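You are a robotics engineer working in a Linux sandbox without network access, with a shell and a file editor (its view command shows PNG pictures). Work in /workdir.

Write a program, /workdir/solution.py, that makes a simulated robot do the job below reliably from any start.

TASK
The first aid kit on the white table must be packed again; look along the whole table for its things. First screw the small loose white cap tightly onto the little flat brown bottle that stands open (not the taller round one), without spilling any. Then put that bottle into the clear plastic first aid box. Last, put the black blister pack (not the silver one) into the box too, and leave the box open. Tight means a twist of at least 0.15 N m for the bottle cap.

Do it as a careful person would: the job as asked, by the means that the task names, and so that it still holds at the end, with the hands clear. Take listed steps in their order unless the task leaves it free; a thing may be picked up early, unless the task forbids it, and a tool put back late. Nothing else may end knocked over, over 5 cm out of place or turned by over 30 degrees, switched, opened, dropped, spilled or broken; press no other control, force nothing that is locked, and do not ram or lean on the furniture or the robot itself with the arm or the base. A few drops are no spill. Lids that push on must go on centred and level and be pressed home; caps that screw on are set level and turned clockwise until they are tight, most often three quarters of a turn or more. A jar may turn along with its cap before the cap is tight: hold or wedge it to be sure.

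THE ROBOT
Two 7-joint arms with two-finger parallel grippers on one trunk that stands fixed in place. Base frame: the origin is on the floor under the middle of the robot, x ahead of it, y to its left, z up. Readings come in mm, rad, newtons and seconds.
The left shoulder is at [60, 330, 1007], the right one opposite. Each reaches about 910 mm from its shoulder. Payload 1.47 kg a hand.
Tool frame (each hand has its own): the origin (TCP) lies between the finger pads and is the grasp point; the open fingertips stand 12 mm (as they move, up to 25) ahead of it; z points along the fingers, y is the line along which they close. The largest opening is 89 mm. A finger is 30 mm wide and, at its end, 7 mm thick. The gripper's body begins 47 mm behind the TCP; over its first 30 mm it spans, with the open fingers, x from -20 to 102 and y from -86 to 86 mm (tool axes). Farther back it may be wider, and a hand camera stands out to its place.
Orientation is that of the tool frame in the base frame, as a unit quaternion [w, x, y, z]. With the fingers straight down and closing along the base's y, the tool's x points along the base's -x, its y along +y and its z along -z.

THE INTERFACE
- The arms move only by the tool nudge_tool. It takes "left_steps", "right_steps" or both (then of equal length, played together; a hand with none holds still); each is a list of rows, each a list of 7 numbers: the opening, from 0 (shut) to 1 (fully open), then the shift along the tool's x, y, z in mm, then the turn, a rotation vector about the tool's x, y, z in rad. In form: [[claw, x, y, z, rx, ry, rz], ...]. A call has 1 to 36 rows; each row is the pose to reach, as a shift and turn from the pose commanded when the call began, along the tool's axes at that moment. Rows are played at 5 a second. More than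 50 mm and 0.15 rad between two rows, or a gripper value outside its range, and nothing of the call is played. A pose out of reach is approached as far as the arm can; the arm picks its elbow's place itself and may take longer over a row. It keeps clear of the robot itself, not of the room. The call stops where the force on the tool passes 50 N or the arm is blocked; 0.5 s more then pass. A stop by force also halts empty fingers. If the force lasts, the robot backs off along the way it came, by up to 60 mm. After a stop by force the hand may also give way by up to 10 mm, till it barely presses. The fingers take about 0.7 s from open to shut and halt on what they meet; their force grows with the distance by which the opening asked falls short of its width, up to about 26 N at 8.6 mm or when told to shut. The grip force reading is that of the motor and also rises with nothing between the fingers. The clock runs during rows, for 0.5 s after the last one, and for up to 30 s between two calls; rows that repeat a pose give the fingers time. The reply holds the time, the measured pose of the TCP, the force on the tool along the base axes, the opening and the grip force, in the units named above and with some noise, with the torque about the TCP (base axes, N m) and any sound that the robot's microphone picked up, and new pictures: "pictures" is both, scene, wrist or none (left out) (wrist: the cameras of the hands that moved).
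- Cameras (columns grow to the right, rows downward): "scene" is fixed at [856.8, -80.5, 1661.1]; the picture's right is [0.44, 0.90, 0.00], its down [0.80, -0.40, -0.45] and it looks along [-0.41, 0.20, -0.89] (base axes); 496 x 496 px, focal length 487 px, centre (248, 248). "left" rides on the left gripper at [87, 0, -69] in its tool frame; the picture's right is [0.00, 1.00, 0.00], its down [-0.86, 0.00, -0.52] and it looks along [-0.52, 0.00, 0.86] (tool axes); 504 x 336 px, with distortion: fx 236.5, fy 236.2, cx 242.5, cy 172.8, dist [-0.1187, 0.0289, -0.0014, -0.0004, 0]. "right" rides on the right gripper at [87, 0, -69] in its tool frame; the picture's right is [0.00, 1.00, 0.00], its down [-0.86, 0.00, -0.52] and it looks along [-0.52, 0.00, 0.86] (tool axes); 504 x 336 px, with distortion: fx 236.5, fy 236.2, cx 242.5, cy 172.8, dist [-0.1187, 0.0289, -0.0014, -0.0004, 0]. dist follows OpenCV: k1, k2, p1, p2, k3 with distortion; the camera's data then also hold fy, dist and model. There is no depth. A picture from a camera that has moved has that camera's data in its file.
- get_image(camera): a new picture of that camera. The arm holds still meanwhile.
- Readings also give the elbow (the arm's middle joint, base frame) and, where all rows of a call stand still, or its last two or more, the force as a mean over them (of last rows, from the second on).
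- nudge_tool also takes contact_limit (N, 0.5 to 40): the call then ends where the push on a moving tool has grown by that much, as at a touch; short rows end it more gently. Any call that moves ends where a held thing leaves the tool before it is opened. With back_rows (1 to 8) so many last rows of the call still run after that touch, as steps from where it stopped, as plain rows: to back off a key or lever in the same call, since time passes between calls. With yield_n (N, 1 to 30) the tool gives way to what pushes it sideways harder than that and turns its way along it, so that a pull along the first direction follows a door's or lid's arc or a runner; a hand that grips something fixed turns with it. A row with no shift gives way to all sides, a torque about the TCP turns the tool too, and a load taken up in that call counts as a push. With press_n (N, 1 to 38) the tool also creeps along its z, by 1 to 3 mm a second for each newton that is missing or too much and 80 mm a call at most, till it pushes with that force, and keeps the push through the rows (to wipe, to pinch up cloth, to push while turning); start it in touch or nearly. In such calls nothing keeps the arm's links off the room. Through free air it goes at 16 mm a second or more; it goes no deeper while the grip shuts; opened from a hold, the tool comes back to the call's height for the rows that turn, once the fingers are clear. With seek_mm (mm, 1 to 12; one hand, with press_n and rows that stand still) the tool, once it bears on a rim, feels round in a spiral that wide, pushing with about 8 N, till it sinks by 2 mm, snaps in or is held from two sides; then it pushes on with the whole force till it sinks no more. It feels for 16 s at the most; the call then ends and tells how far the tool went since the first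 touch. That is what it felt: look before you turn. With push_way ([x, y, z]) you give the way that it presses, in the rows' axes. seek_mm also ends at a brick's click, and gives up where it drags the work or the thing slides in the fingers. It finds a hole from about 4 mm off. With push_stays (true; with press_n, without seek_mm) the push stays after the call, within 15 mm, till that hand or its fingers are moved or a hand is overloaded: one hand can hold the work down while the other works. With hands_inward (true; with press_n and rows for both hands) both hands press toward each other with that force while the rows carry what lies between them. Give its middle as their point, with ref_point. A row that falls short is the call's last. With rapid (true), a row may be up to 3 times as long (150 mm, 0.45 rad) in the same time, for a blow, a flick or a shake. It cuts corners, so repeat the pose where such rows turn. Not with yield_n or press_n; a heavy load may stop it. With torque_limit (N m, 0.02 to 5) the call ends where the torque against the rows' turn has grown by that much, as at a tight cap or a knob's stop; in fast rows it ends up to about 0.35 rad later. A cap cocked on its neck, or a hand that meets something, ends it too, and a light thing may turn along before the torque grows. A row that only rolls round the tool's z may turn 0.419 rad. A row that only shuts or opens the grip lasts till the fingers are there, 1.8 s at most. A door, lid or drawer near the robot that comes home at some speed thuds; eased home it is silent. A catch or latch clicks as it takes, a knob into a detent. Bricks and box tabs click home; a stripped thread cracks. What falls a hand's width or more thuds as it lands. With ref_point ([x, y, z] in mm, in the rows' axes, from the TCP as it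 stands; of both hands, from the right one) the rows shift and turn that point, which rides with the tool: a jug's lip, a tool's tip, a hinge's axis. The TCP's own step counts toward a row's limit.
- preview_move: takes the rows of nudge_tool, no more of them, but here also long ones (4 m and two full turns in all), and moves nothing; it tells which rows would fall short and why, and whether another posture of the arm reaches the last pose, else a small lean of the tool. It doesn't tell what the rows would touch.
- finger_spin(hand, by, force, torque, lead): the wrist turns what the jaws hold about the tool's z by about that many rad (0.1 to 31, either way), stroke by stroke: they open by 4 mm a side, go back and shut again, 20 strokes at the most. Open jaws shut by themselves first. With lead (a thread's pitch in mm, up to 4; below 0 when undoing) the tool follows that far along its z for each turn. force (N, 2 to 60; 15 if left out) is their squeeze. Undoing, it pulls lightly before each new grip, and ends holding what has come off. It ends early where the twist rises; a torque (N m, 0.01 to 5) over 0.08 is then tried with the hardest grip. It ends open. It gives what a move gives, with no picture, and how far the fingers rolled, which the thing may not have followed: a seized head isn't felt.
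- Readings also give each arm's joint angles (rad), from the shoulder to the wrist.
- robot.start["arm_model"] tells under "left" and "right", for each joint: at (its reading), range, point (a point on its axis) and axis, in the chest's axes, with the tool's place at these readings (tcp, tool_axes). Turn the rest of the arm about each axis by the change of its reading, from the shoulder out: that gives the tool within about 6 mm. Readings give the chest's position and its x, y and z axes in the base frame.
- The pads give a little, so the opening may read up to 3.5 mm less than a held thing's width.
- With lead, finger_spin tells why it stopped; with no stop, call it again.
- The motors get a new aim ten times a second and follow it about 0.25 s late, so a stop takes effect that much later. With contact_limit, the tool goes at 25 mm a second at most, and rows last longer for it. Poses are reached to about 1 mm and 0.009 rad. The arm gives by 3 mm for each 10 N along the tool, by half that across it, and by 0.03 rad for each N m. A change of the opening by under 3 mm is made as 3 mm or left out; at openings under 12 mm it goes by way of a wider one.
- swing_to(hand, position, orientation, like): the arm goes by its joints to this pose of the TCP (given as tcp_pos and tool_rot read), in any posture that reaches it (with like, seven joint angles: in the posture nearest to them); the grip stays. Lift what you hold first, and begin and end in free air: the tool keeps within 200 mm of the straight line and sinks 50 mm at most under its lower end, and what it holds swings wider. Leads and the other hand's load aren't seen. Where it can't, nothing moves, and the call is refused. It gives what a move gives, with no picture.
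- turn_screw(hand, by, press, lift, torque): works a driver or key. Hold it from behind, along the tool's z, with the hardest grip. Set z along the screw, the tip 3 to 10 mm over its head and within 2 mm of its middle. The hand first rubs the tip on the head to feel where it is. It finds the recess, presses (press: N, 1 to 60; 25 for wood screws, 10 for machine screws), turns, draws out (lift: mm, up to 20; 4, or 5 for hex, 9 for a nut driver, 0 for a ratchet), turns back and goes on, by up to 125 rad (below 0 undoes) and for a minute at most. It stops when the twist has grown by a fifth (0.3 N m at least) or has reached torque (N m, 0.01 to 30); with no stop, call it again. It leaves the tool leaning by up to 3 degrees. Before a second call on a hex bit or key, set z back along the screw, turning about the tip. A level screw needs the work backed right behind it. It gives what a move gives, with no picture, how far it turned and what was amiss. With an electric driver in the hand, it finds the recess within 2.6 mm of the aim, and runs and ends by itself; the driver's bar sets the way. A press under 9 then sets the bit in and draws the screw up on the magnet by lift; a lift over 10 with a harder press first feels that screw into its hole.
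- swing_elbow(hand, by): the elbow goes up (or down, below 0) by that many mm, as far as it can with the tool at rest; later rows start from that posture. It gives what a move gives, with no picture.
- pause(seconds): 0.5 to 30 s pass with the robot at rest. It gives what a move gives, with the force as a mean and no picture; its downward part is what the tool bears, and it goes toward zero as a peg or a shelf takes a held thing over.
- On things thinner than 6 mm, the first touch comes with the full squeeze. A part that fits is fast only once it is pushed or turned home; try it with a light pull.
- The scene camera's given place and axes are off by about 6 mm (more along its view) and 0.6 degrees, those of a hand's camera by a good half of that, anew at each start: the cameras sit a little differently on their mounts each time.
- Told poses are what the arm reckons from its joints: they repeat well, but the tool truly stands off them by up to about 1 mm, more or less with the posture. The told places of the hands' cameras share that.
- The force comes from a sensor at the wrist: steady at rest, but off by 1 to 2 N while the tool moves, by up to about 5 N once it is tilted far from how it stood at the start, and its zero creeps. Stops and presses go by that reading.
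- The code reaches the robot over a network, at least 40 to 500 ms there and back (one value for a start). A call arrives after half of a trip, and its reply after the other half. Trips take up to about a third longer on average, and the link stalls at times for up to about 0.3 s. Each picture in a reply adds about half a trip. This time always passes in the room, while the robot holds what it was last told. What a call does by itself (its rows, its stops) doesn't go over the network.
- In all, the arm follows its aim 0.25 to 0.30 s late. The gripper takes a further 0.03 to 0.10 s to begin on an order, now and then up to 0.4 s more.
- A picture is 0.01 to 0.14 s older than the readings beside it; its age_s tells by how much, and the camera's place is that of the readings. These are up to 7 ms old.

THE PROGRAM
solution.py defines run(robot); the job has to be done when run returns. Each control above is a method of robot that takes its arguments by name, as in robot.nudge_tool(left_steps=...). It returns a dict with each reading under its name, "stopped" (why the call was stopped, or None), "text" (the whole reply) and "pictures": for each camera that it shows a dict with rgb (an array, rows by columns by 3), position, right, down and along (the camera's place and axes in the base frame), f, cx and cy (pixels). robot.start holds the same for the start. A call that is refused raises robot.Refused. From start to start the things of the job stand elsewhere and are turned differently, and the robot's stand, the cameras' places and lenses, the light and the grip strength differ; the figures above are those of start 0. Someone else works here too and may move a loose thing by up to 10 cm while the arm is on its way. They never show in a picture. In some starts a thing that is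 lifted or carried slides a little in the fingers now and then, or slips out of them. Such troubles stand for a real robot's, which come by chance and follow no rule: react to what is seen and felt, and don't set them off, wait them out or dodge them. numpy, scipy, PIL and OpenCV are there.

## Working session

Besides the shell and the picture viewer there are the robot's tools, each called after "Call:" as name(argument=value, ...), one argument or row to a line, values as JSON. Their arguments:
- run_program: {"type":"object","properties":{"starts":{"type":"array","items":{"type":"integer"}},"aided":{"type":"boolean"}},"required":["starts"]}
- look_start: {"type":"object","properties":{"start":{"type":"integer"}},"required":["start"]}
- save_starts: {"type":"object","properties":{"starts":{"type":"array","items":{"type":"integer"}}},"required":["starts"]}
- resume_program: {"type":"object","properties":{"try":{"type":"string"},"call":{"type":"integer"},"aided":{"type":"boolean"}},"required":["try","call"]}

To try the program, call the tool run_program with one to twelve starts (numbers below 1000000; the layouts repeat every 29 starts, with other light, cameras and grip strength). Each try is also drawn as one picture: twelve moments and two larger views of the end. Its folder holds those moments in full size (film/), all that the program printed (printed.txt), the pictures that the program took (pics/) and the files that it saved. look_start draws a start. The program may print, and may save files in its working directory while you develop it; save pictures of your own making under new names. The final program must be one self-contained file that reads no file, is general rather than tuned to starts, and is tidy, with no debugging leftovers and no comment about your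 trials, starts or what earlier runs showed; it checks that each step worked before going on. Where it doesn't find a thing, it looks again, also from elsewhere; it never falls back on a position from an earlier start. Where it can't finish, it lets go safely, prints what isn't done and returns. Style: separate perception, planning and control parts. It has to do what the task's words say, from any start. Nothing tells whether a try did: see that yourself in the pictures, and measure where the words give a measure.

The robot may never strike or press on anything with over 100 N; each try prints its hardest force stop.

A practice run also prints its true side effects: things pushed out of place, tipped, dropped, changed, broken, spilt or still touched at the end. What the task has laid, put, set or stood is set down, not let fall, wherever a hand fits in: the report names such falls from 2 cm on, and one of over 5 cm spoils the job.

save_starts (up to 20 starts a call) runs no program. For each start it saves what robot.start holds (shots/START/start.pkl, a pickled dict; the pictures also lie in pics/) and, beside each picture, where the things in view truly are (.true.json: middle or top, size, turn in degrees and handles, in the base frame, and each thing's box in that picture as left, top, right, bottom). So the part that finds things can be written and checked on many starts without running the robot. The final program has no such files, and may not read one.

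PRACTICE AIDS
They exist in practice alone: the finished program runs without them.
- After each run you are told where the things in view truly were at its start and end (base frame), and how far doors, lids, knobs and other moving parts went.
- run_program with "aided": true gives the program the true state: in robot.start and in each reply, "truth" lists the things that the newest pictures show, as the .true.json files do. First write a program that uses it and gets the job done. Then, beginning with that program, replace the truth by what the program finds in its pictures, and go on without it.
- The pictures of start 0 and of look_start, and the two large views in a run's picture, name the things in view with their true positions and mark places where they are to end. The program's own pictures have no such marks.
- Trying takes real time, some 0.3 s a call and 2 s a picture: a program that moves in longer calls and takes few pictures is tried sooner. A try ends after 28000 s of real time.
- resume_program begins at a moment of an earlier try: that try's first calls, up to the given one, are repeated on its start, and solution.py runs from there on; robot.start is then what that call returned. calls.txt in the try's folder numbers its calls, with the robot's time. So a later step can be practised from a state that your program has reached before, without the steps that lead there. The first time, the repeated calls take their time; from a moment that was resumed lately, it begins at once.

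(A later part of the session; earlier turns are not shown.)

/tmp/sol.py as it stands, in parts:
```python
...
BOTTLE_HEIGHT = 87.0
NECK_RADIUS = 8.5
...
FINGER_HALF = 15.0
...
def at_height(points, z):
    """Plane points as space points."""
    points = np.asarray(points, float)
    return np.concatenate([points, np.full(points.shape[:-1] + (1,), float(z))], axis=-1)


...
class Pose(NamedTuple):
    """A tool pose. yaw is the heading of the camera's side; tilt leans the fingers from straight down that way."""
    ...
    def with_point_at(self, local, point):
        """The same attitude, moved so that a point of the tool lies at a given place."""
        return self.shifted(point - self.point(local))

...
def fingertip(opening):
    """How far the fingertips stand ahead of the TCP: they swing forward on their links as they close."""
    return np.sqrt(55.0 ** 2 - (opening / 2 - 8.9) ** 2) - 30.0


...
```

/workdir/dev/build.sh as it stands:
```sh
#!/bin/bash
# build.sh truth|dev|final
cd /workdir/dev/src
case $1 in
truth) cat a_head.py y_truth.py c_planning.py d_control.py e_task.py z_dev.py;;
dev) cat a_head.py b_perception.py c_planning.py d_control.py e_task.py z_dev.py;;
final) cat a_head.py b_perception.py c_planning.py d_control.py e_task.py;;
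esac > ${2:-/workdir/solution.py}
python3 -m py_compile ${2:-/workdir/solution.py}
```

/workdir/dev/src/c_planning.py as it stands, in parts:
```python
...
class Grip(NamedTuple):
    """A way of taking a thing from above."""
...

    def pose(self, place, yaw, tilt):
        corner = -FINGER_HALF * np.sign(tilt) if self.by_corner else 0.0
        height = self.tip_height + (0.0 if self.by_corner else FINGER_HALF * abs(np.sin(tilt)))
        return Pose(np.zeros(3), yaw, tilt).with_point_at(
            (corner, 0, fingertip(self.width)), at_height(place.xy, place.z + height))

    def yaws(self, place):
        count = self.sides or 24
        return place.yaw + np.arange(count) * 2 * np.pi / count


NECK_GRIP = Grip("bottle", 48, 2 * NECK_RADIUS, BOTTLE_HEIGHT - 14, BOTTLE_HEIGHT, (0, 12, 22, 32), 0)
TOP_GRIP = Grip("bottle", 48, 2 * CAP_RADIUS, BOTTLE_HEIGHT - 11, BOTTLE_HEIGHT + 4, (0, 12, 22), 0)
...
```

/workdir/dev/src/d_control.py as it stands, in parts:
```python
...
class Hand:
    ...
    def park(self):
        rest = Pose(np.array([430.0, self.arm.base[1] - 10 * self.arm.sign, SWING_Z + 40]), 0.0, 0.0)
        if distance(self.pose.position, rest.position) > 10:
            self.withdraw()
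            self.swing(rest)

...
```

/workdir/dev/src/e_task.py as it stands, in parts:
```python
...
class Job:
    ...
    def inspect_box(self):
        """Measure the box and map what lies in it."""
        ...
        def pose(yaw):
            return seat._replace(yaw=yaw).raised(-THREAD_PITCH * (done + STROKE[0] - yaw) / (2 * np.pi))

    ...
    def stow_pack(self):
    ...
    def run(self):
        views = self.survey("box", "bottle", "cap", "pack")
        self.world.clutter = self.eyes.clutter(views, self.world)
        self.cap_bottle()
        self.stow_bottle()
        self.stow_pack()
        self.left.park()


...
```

```bash
cd /workdir/runs/021_start0; sed 's/ q\[[^]]*\]//' log.txt | grep -v '# find' | cut -c1-210
```

```text
start
1 survey/scene_view pic scene
2 4.5 l survey/look_from/swing [560.0,250.1,1000.0] y0 t25 F[0.2,0.3,0.2] Tz-0.03 w88.8/0.0 e329  
3 survey/look_from/view pic left
4 8.9 r survey/look_from/swing [560.1,-199.6,999.8] y-0 t25 F[-0.5,0.2,0.3] Tz-0.02 w88.8/0.0 e-328  
5 survey/look_from/view pic right
6 10.8 l survey/look_from/swing [700.2,200.0,1000.3] y0 t25 F[0.5,0.4,0.3] Tz-0.03 w88.8/0.2 e302  
7 survey/look_from/view pic left
8 12.6 r survey/look_from/swing [699.9,-159.7,999.7] y0 t25 F[0.0,0.2,-0.3] Tz-0.01 w88.8/0.0 e-284  
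9 survey/look_from/view pic right
10 14.7 l survey/park/swing [430.0,320.0,1020.3] y-0 t0 F[0.1,-0.2,-0.2] Tz-0.01 w88.8/0.0 e331  
11 17.2 r survey/park/swing [430.4,-319.3,1020.2] y-0 t0 F[0.3,-0.2,0.3] Tz0.0 w88.8/0.1 e-332  
12 19.3 r cap_bottle/hold_bottle/transfer/reach/travel/swing [582.1,-75.5,979.7] y32 t-0 F[0.4,0.1,0.0] Tz0.0 w88.8/0.1 e-262  
13 21.6 r cap_bottle/hold_bottle/transfer/reach/travel/move [639.8,-49.2,878.4] y32 t0 F[-0.2,0.0,0.3] Tz0.0 w48.3/0.1 e-233  
14 cap_bottle/hold_bottle/transfer/reach/look_again/view pic right
15 23.1 r cap_bottle/hold_bottle/transfer/reach/move [640.6,-47.8,848.6] y32 t0 F[0.1,-0.2,0.0] Tz0.0 w48.3/0.1 e-229  
16 cap_bottle/hold_bottle/transfer/reach/look_again/view pic right
17 24.4 r cap_bottle/hold_bottle/transfer/reach/move [639.3,-47.4,848.9] y32 t0 F[-0.1,0.0,0.1] Tz0.0 w48.3/0.1 e-230  
18 26.5 r cap_bottle/hold_bottle/transfer/close_on/move [639.6,-48.8,828.4] y32 t0 F[-0.2,0.0,0.1] Tz0.0 w48.3/0.1 e-228  
19 28.0 r cap_bottle/hold_bottle/transfer/close_on/set_fingers [640.3,-47.8,828.2] y32 t-0 F[0.2,0.2,0.3] Tz0.0 w25.3/0.0 e-228  
20 29.6 r cap_bottle/hold_bottle/transfer/close_on/set_fingers [640.6,-47.4,830.4] y32 t0 F[-0.4,0.2,3.7] Tz0.02 w15.6/26.0 e-228  
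21 30.7 r cap_bottle/hold_bottle/transfer/carry [639.7,-48.8,830.7] y32 t-0 F[0.3,0.1,0.7] Tz0.0 w15.6/26.3 e-228  
22 34.8 r cap_bottle/hold_bottle/transfer/carry [584.8,-5.0,833.8] y75 t-0 F[0.0,0.2,-0.5] Tz0.0 w15.6/25.6 e-233  
23 36.9 r cap_bottle/hold_bottle/transfer/set_down/feel_down [585.5,-4.9,830.6] y75 t-0 F[0.0,0.3,0.2] Tz0.0 w15.6/25.5 e-232 t hand): the force on the tool changed by as much as was asked; the comma 
24 38.4 r cap_bottle/hold_bottle/transfer/set_down/set_fingers [585.5,-4.9,830.6] y75 t-0 F[-0.1,0.5,-0.1] Tz0.0 w25.3/0.1 e-232  
25 40.7 r cap_bottle/hold_bottle/transfer/move [585.2,-4.7,878.9] y75 t-0 F[0.2,0.5,0.2] Tz0.0 w25.3/0.2 e-238  
26 42.2 r cap_bottle/hold_bottle/reach/park/withdraw/move [553.3,-24.4,981.0] y75 t-0 F[0.4,-0.7,0.4] Tz0.0 w25.3/0.1 e-261  
27 44.1 r cap_bottle/hold_bottle/reach/park/swing [429.8,-320.7,1020.0] y0 t0 F[0.3,0.1,0.4] Tz0.0 w25.3/0.1 e-332  
28 46.8 l cap_bottle/hold_bottle/reach/travel/swing [533.3,83.5,979.8] y120 t-45 F[0.7,-0.3,0.9] Tz-0.05 w88.8/0.1 e317  
29 48.2 l cap_bottle/hold_bottle/reach/travel/move [533.8,84.3,858.5] y120 t-45 F[0.6,0.0,1.1] Tz-0.06 w55.9/0.0 e289  
30 cap_bottle/hold_bottle/reach/look_again/view pic left
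31 50.2 l cap_bottle/hold_bottle/reach/move [556.1,45.8,816.5] y120 t-45 F[0.6,-0.3,1.0] Tz-0.04 w55.9/0.0 e262  
32 cap_bottle/hold_bottle/reach/look_again/view pic left
33 51.5 l cap_bottle/hold_bottle/reach/move [554.9,46.6,816.6] y120 t-45 F[0.8,-0.2,0.9] Tz-0.07 w55.9/0.1 e263  
34 55.0 l cap_bottle/hold_bottle/close_on/move [573.7,16.3,781.1] y120 t-45 F[0.9,-0.3,1.0] Tz-0.06 w55.9/0.1 e241  
35 56.5 l cap_bottle/hold_bottle/close_on/set_fingers [574.3,15.1,781.2] y120 t-45 F[0.8,-0.2,1.0] Tz-0.06 w36.1/0.0 e240  
36 58.0 l cap_bottle/hold_bottle/close_on/set_fingers [573.1,15.5,781.0] y120 t-45 F[1.1,-1.0,3.4] Tz-0.07 w28.1/26.0 e241  
37 59.9 r cap_bottle/reach/travel/swing [599.1,-114.3,979.4] y-30 t-0 F[0.3,0.4,-0.1] Tz0.01 w25.3/0.0 e-273  
38 61.6 r cap_bottle/reach/travel/move [609.5,-110.4,878.6] y-30 t0 F[0.2,0.3,-0.5] Tz0.01 w48.3/0.0 e-263  
39 cap_bottle/reach/look_again/view pic right
40 64.0 r cap_bottle/reach/move [610.3,-110.2,775.5] y-30 t-0 F[0.2,0.2,-0.3] Tz0.0 w48.1/0.0 e-250  
41 cap_bottle/reach/look_again/view pic right
42 65.3 r cap_bottle/reach/move [610.3,-110.2,775.7] y-30 t0 F[0.2,0.1,-0.4] Tz0.0 w48.1/0.1 e-250  
43 67.2 r cap_bottle/close_on/move [609.6,-109.8,756.9] y-30 t0 F[-0.3,0.0,0.4] Tz0.0 w48.1/0.1 e-248  
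44 68.7 r cap_bottle/close_on/set_fingers [609.5,-109.8,757.0] y-30 t0 F[-0.2,0.0,0.4] Tz0.0 w31.3/0.0 e-248  
45 70.2 r cap_bottle/close_on/set_fingers [610.5,-110.3,757.1] y-30 t0 F[-0.1,0.1,0.4] Tz0.01 w22.8/26.0 e-248  
46 72.5 r cap_bottle/carry [609.5,-109.5,879.2] y-30 t0 F[-0.1,0.2,-0.3] Tz0.0 w22.8/25.6 e-263  
47 74.6 r cap_bottle/seat_cap/carry [585.8,-6.8,878.5] y-20 t0 F[0.4,0.0,0.1] Tz0.0 w22.8/25.8 e-230  
48 cap_bottle/seat_cap/view pic right
49 76.7 r cap_bottle/seat_cap/move [585.6,-4.1,853.9] y-20 t0 F[-0.1,0.1,-0.1] Tz0.01 w22.8/26.3 e-226  
50 81.5 r cap_bottle/seat_cap/feel_down [585.5,-4.3,836.5] y-20 t0 F[0.0,0.2,0.8] Tz0.01 w22.8/25.6 e-223 ht hand): the force on the tool changed by as much as was asked; the comm 
51 84.6 r cap_bottle/screw_cap [585.2,-4.8,835.7] y-100 t-0 F[-0.7,-0.4,-0.1] Tz0.0 w22.8/26.2 e-199  
52 86.3 r cap_bottle/screw_cap/set_fingers [585.7,-4.6,835.6] y-100 t-0 F[0.5,-0.1,-0.1] Tz-0.01 w34.0/0.0 e-198  
53 89.4 r cap_bottle/screw_cap/move [585.4,-4.4,835.4] y-20 t-0 F[-0.2,0.4,-0.2] Tz-0.01 w34.0/0.1 e-223  
54 90.9 r cap_bottle/screw_cap/set_fingers [585.3,-4.4,835.6] y-20 t-0 F[-0.3,0.2,0.1] Tz-0.01 w22.8/25.7 e-223  
55 95.3 r cap_bottle/screw_cap [585.6,-4.2,835.3] y-100 t0 F[-2.1,0.1,-0.2] Tz0.01 w22.8/26.0 e-196  
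56 96.8 r cap_bottle/screw_cap/set_fingers [586.0,-4.2,835.6] y-100 t0 F[0.1,0.4,0.2] Tz-0.01 w34.0/0.0 e-196  
57 99.9 r cap_bottle/screw_cap/move [585.9,-3.7,835.1] y-20 t1 F[-0.3,0.2,0.0] Tz-0.01 w34.0/0.1 e-223  
58 101.4 r cap_bottle/screw_cap/set_fingers [585.6,-4.4,835.4] y-20 t-0 F[-0.3,0.1,-0.1] Tz0.01 w22.8/26.0 e-222  
59 104.5 r cap_bottle/screw_cap [585.0,-4.7,834.7] y-100 t0 F[-0.6,0.0,-0.2] Tz0.01 w22.8/26.1 e-196  
60 106.0 r cap_bottle/screw_cap/set_fingers [585.0,-4.7,834.7] y-100 t0 F[-0.3,-0.3,-0.3] Tz0.0 w34.0/0.1 e-196  
61 109.1 r cap_bottle/screw_cap/move [585.5,-4.7,834.4] y-20 t-0 F[-0.2,0.0,-0.2] Tz0.0 w34.0/0.0 e-222  
62 110.6 r cap_bottle/screw_cap/set_fingers [585.9,-3.8,834.8] y-20 t0 F[0.0,-1.1,0.3] Tz-0.02 w22.8/25.2 e-221  
63 114.5 r cap_bottle/screw_cap [585.1,-4.7,833.9] y-100 t-0 F[-0.9,0.1,0.0] Tz0.0 w22.8/26.1 e-196  
64 116.3 r cap_bottle/screw_cap/set_fingers [585.1,-4.7,833.9] y-100 t-0 F[-0.4,0.3,0.0] Tz-0.01 w34.0/0.0 e-196  
65 119.4 r cap_bottle/screw_cap/move [585.8,-3.9,833.7] y-20 t0 F[0.0,-0.2,0.0] Tz-0.02 w34.0/0.1 e-221  
66 120.9 r cap_bottle/screw_cap/set_fingers [585.5,-4.0,833.6] y-20 t0 F[-0.5,-0.6,0.0] Tz-0.01 w22.8/25.7 e-221  
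67 122.7 r cap_bottle/screw_cap [585.3,-4.3,833.4] y-40 t0 F[-0.5,0.1,-0.1] Tz-0.1 w22.8/25.5 e-215 t hand): the torque grew by the amount asked; the commanded pose is now t 
68 123.9 r cap_bottle/screw_cap [585.3,-4.6,833.2] y-44 t0 F[-0.3,-0.3,-0.1] Tz0.13 w22.8/26.2 e-213  
69 125.8 r cap_bottle/screw_cap [585.3,-3.8,833.5] y-48 t-0 F[-0.6,-0.9,-0.1] Tz0.16 w22.8/25.9 e-212  
70 126.9 r cap_bottle/screw_cap [585.6,-4.5,833.8] y-51 t0 F[-1.9,0.1,-1.0] Tz0.21 w22.8/25.3 e-211  
71 128.0 r cap_bottle/screw_cap [585.6,-4.2,833.7] y-55 t-0 F[-1.8,-0.3,-0.2] Tz0.26 w22.8/25.9 e-210  
72 129.9 r cap_bottle/set_fingers [585.8,-4.0,834.5] y-56 t-0 F[0.1,0.1,0.1] Tz-0.01 w48.1/0.0 e-210  
73 131.8 r cap_bottle/park/withdraw/move [585.9,-4.2,876.7] y-56 t-0 F[0.3,0.2,-0.2] Tz0.0 w48.1/0.1 e-216  
74 133.3 r cap_bottle/park/withdraw/move [553.3,-24.8,980.5] y-56 t-0 F[-0.4,0.2,-0.2] Tz-0.01 w48.1/0.1 e-244  
75 135.8 r cap_bottle/park/swing [429.8,-320.5,1019.6] y-0 t-0 F[0.1,0.1,-0.3] Tz-0.01 w48.1/0.1 e-333  
76 137.3 l cap_bottle/set_fingers [573.1,16.0,781.0] y120 t-45 F[1.1,-0.1,1.1] Tz-0.1 w56.4/0.1 e241  
77 138.8 l stow_bottle/inspect_box/look_from/withdraw/move [534.6,83.2,858.2] y120 t-45 F[0.6,-0.2,1.0] Tz-0.05 w56.4/0.1 e289  
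78 140.3 l stow_bottle/inspect_box/look_from/withdraw/move [535.0,83.3,980.3] y120 t-45 F[0.8,-0.2,1.1] Tz-0.07 w56.4/0.1 e318  
79 142.7 l stow_bottle/inspect_box/look_from/swing [706.1,181.3,949.8] y0 t25 F[0.6,0.1,0.3] Tz-0.02 w56.4/0.1 e290  
80 144.6 l stow_bottle/inspect_box/look_from/set_fingers [706.0,181.2,949.8] y0 t25 F[0.8,0.0,0.4] Tz-0.01 w88.8/0.0 e289  
81 stow_bottle/inspect_box/look_from/view pic left
82 146.2 l stow_bottle/inspect_box/look_from/withdraw/move [624.9,200.0,980.2] y0 t25 F[0.3,0.3,0.2] Tz-0.03 w88.8/0.0 e310  
83 147.4 l stow_bottle/inspect_box/look_from/swing [707.0,240.7,950.1] y-0 t25 F[0.9,0.3,0.4] Tz-0.04 w88.8/0.0 e305  
84 stow_bottle/inspect_box/look_from/view pic left
85 153.2 l stow_bottle/transfer/reach/travel/swing [550.6,21.5,980.4] y-105 t12 F[-0.1,0.1,-0.1] Tz-0.01 w88.8/0.2 e265  
86 154.8 l stow_bottle/transfer/reach/travel/move [587.6,-1.0,879.7] y-105 t12 F[-0.2,0.3,0.0] Tz0.0 w48.3/0.2 e239  
87 stow_bottle/transfer/reach/look_again/view pic left
88 156.3 l stow_bottle/transfer/reach/move [586.4,0.3,856.1] y-105 t12 F[0.0,0.1,0.2] Tz0.0 w48.3/0.1 e237  
89 stow_bottle/transfer/reach/look_again/view pic left
90 157.8 l stow_bottle/transfer/reach/move [586.5,0.2,856.0] y-105 t12 F[0.0,0.0,0.2] Tz-0.01 w48.3/0.1 e237  
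91 159.9 l stow_bottle/transfer/close_on/move [586.5,0.1,833.2] y-105 t12 F[-0.2,0.1,0.3] Tz0.0 w48.3/0.0 e234  
92 161.4 l stow_bottle/transfer/close_on/set_fingers [586.2,-0.8,833.4] y-105 t12 F[-0.1,0.3,0.3] Tz-0.01 w31.3/0.1 e234  
93 163.0 l stow_bottle/transfer/close_on/set_fingers [585.7,0.8,833.3] y-105 t12 F[0.0,0.0,0.3] Tz-0.01 w22.8/25.6 e235  
94 164.9 l stow_bottle/transfer/carry [587.0,-0.2,923.4] y-105 t12 F[0.0,0.4,-0.5] Tz-0.01 w22.8/26.0 e245  
95 168.3 l stow_bottle/transfer/carry [768.5,126.5,927.3] y-44 t12 F[0.3,0.0,-0.6] Tz-0.02 w22.8/26.1 e252  
96 172.5 l stow_bottle/transfer/set_down [768.8,125.8,849.1] y-44 t12 F[0.0,0.6,-0.5] Tz-0.02 w22.8/26.2 e247  
97 175.9 l stow_bottle/transfer/set_down/feel_down [769.0,125.7,839.3] y-44 t12 F[0.1,0.4,0.7] Tz-0.02 w22.8/26.2 e247 t hand): the force on the tool changed by as much as was asked; the comma 
98 177.5 l stow_bottle/transfer/set_down/set_fingers [768.9,125.7,839.4] y-44 t12 F[0.3,0.1,0.3] Tz-0.03 w32.9/0.1 e246  
99 179.0 l stow_bottle/transfer/move [769.2,126.0,882.9] y-44 t12 F[-0.2,0.3,-0.1] Tz-0.02 w32.9/0.0 e250  
100 stow_bottle/view pic left
101 181.2 l stow_pack/inspect_box/look_from/withdraw/move [617.4,169.5,979.5] y-44 t12 F[0.2,0.0,0.0] Tz-0.02 w32.9/0.0 e291  
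102 183.2 l stow_pack/inspect_box/look_from/swing [705.9,181.2,949.8] y0 t25 F[0.6,0.4,0.3] Tz-0.05 w32.9/0.3 e290  
103 184.7 l stow_pack/inspect_box/look_from/set_fingers [705.9,181.1,950.0] y0 t25 F[0.4,0.1,0.3] Tz-0.03 w88.8/0.0 e290  
104 stow_pack/inspect_box/look_from/view pic left
105 185.9 l stow_pack/inspect_box/look_from/swing [706.0,240.9,950.1] y0 t25 F[0.6,0.8,0.0] Tz-0.07 w88.8/0.0 e308  
106 stow_pack/inspect_box/look_from/view pic left
107 189.0 l stow_pack/reach/travel/swing [591.5,305.5,980.4] y-7 t0 F[0.4,0.3,0.3] Tz-0.02 w88.8/0.0 e326  
108 190.5 l stow_pack/reach/travel/move [592.2,321.2,879.4] y-7 t-0 F[0.1,-0.1,0.0] Tz-0.02 w23.7/0.1 e328  
109 stow_pack/reach/look_again/view pic left
110 192.8 l stow_pack/reach/move [592.6,322.3,768.0] y-7 t0 F[-0.1,0.2,0.0] Tz-0.02 w23.7/0.1 e327  
111 stow_pack/reach/look_again/view pic left
112 194.7 l stow_pack/reach/travel/withdraw/move [591.9,322.1,880.7] y-7 t0 F[0.2,0.2,-0.2] Tz-0.02 w23.7/0.0 e329  
113 196.2 l stow_pack/reach/travel/withdraw/move [591.6,305.2,979.8] y-7 t0 F[0.0,0.2,0.1] Tz-0.03 w23.7/0.2 e326  
114 197.3 l stow_pack/reach/travel/swing [563.8,273.5,980.1] y-3 t0 F[0.1,-0.3,-0.1] Tz-0.02 w23.7/0.0 e322  
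115 198.8 l stow_pack/reach/travel/move [563.7,272.8,879.5] y-3 t-0 F[-0.3,0.4,0.0] Tz-0.02 w23.7/0.1 e319  
116 stow_pack/reach/look_again/view pic left
117 201.1 l stow_pack/reach/move [563.8,273.4,768.3] y-3 t-0 F[-0.2,0.0,0.1] Tz-0.02 w23.7/0.1 e315  
118 stow_pack/reach/look_again/view pic left
119 202.4 l stow_pack/reach/move [564.6,272.2,767.3] y-3 t0 F[-0.1,0.3,-0.1] Tz-0.02 w23.7/0.0 e314  
120 205.3 l stow_pack/drag/feel_down [564.3,272.7,759.8] y-3 t-0 F[-0.1,0.2,-0.1] Tz-0.02 w23.7/0.0 e314 t hand): the force on the tool changed by as much as was asked; the comma 
121 208.6 l stow_pack/drag [565.1,248.5,759.4] y22 t0 F[0.2,0.9,3.5] Tz-0.04 w23.7/0.1 e296  
122 209.8 l stow_pack/drag [565.3,247.8,759.4] y22 t-0 F[0.2,1.2,5.0] Tz-0.03 w23.7/0.3 e296  
123 212.2 l stow_pack/move [563.3,247.3,877.8] y22 t-0 F[-0.1,-0.1,0.1] Tz-0.03 w23.7/0.1 e307  
124 stow_pack/look_again/view pic left
125 214.8 l stow_pack/transfer/reach/travel/withdraw/move [564.6,272.5,880.2] y-3 t-0 F[0.3,0.5,0.0] Tz-0.02 w23.7/0.0 e315  
126 216.3 l stow_pack/transfer/reach/travel/withdraw/move [563.9,272.8,979.9] y-3 t0 F[-0.1,0.3,-0.1] Tz-0.02 w23.7/0.0 e320  
127 219.1 l stow_pack/transfer/reach/travel/swing [564.1,245.9,979.9] y-71 t33 F[0.5,-0.4,0.7] Tz-0.05 w23.7/0.0 e332  
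128 220.7 l stow_pack/transfer/reach/travel/move [564.1,246.0,876.6] y-71 t33 F[0.6,-0.1,0.7] Tz-0.06 w77.5/0.0 e331  
129 stow_pack/transfer/reach/look_again/view pic left
130 223.0 l stow_pack/transfer/reach/move [565.3,245.0,766.0] y-71 t33 F[0.1,-0.2,0.7] Tz-0.02 w77.5/0.0 e333  
131 stow_pack/transfer/reach/look_again/view pic left
132 224.3 l stow_pack/transfer/reach/move [563.9,245.5,765.3] y-71 t33 F[0.5,0.0,0.7] Tz-0.06 w77.5/0.0 e333  
133 225.6 l stow_pack/transfer/close_on/pinch/move [564.2,246.1,757.9] y-71 t33 F[0.4,0.0,0.7] Tz-0.05 w77.5/0.1 e334  
134 227.7 l stow_pack/transfer/close_on/pinch/feel_down [564.4,245.7,752.4] y-71 t33 F[0.5,-0.1,1.1] Tz-0.07 w77.5/0.5 e335  hand): the force on the tool changed by as much as was asked; the comman 
135 229.7 l stow_pack/transfer/close_on/pinch/set_fingers [564.7,246.0,753.9] y-71 t33 F[1.4,1.4,3.0] Tz-0.08 w70.8/0.8 e335  
136 231.2 l stow_pack/transfer/close_on/pinch/set_fingers [564.8,245.9,753.7] y-71 t33 F[-1.0,1.2,7.7] Tz-0.02 w71.3/1.3 e335  
137 232.8 l stow_pack/transfer/close_on/pinch/set_fingers [564.2,245.8,755.8] y-71 t33 F[-2.3,1.1,11.4] Tz-0.08 w62.3/19.5 e334  
138 234.4 l stow_pack/transfer/close_on/pinch [565.7,245.6,756.7] y-71 t33 F[-1.5,1.0,10.2] Tz0.0 w59.6/17.5 e334  
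139 236.6 l stow_pack/transfer/carry [563.9,245.2,870.4] y-71 t33 F[0.1,0.0,0.6] Tz-0.03 w59.6/17.0 e331  
140 238.5 l stow_pack/transfer/carry [564.3,247.0,870.9] y-71 t-0 F[0.2,0.2,-0.1] Tz-0.02 w59.6/17.1 e306  
141 241.6 l stow_pack/transfer/carry [563.8,247.2,870.8] y1 t-0 F[0.0,0.5,-0.1] Tz-0.02 w59.6/16.8 e298  
142 244.7 l stow_pack/transfer/carry [764.1,217.2,873.9] y1 t12 F[0.1,0.3,-0.4] Tz-0.03 w59.6/16.8 e271  
143 250.0 l stow_pack/transfer/set_down [764.9,216.2,769.7] y1 t12 F[-0.1,0.2,2.0] Tz-0.02 w59.6/17.4 e264  
144 252.8 l stow_pack/transfer/set_down/feel_down [765.0,215.8,762.4] y1 t12 F[0.3,0.4,1.0] Tz-0.03 w55.9/25.0 e264 t hand): the force on the tool changed by as much as was asked; the comma 
145 254.4 l stow_pack/transfer/set_down/set_fingers [764.8,215.9,763.1] y1 t12 F[0.3,0.4,0.0] Tz-0.03 w66.0/0.0 e262  
146 256.5 l stow_pack/transfer/move [764.5,216.1,877.0] y1 t12 F[0.2,0.0,0.2] Tz-0.02 w66.0/0.1 e270  
147 stow_pack/view pic left
148 258.4 l park/withdraw/move [632.2,237.1,980.2] y1 t12 F[0.0,0.6,-0.3] Tz-0.05 w66.0/0.0 e300  
149 260.1 l park/swing [430.3,320.3,1020.4] y0 t0 F[0.0,0.2,0.1] Tz-0.02 w65.5/0.0 e331  
```

View /workdir/runs/021_start0/film.png

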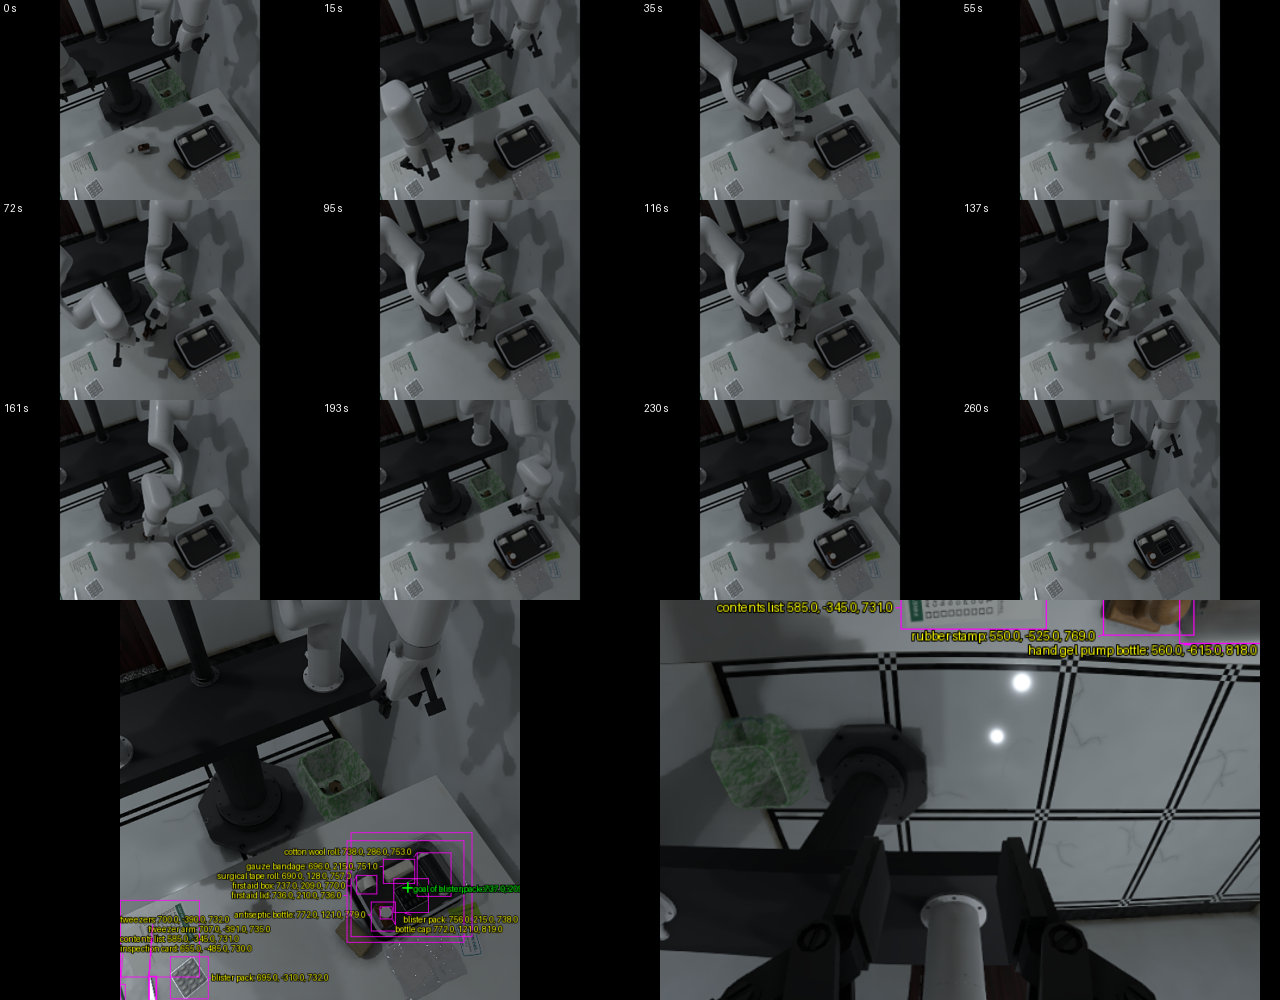

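```bash
cd /workdir/dev; python3 - <<'E'
p='src/c_planning.py'; s=open(p).read()
a=s.index('    def pose(self, place, yaw, tilt)'); b=s.index('    def yaws')
s=s[:a]+'''    def pose(self, place, yaw, tilt):
        """Leaning pads take the thing near their lower corner."""
        back = FINGER_HALF if self.by_corner else 8.0 * np.sign(tilt)
        height = self.tip_height + (FINGER_HALF - back) * np.sin(tilt)
        return Pose(np.zeros(3), yaw, tilt).with_point_at(
            (-back, 0, fingertip(self.width)), at_height(place.xy, place.z + height))

'''+s[b:]
s=s.replace('NECK_GRIP = Grip("bottle", 48, 2 * NECK_RADIUS, BOTTLE_HEIGHT - 14,','NECK_GRIP = Grip("bottle", 48, 2 * NECK_RADIUS, BOTTLE_HEIGHT - 11,')
open(p,'w').write(s)
p='src/e_task.py'; s=open(p).read()
s=s.replace('''        self.stow_pack()
        self.left.park()''','''        self.stow_pack()
        self.inspect_box()
        self.left.park()''')
open(p,'w').write(s)
E
./build.sh truth; cat > lg.sh <<'E'
#!/bin/bash
# lg.sh run from to
sed 's/ q\[[^]]*\]//; s/cap_bottle\///; s/the force on the tool changed by as much as was asked.*/TOUCH/; s/[a-z ]*hand): //' /workdir/runs/$1*/log.txt | awk -v a=${2:-0} -v b=${3:-9999} '{ if ($1+0>0) n=$1+0; if (n>=a && n<=b) print }' | cut -c1-${4:-200}
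E
chmod +x lg.sh
```

```text
(no output)
```

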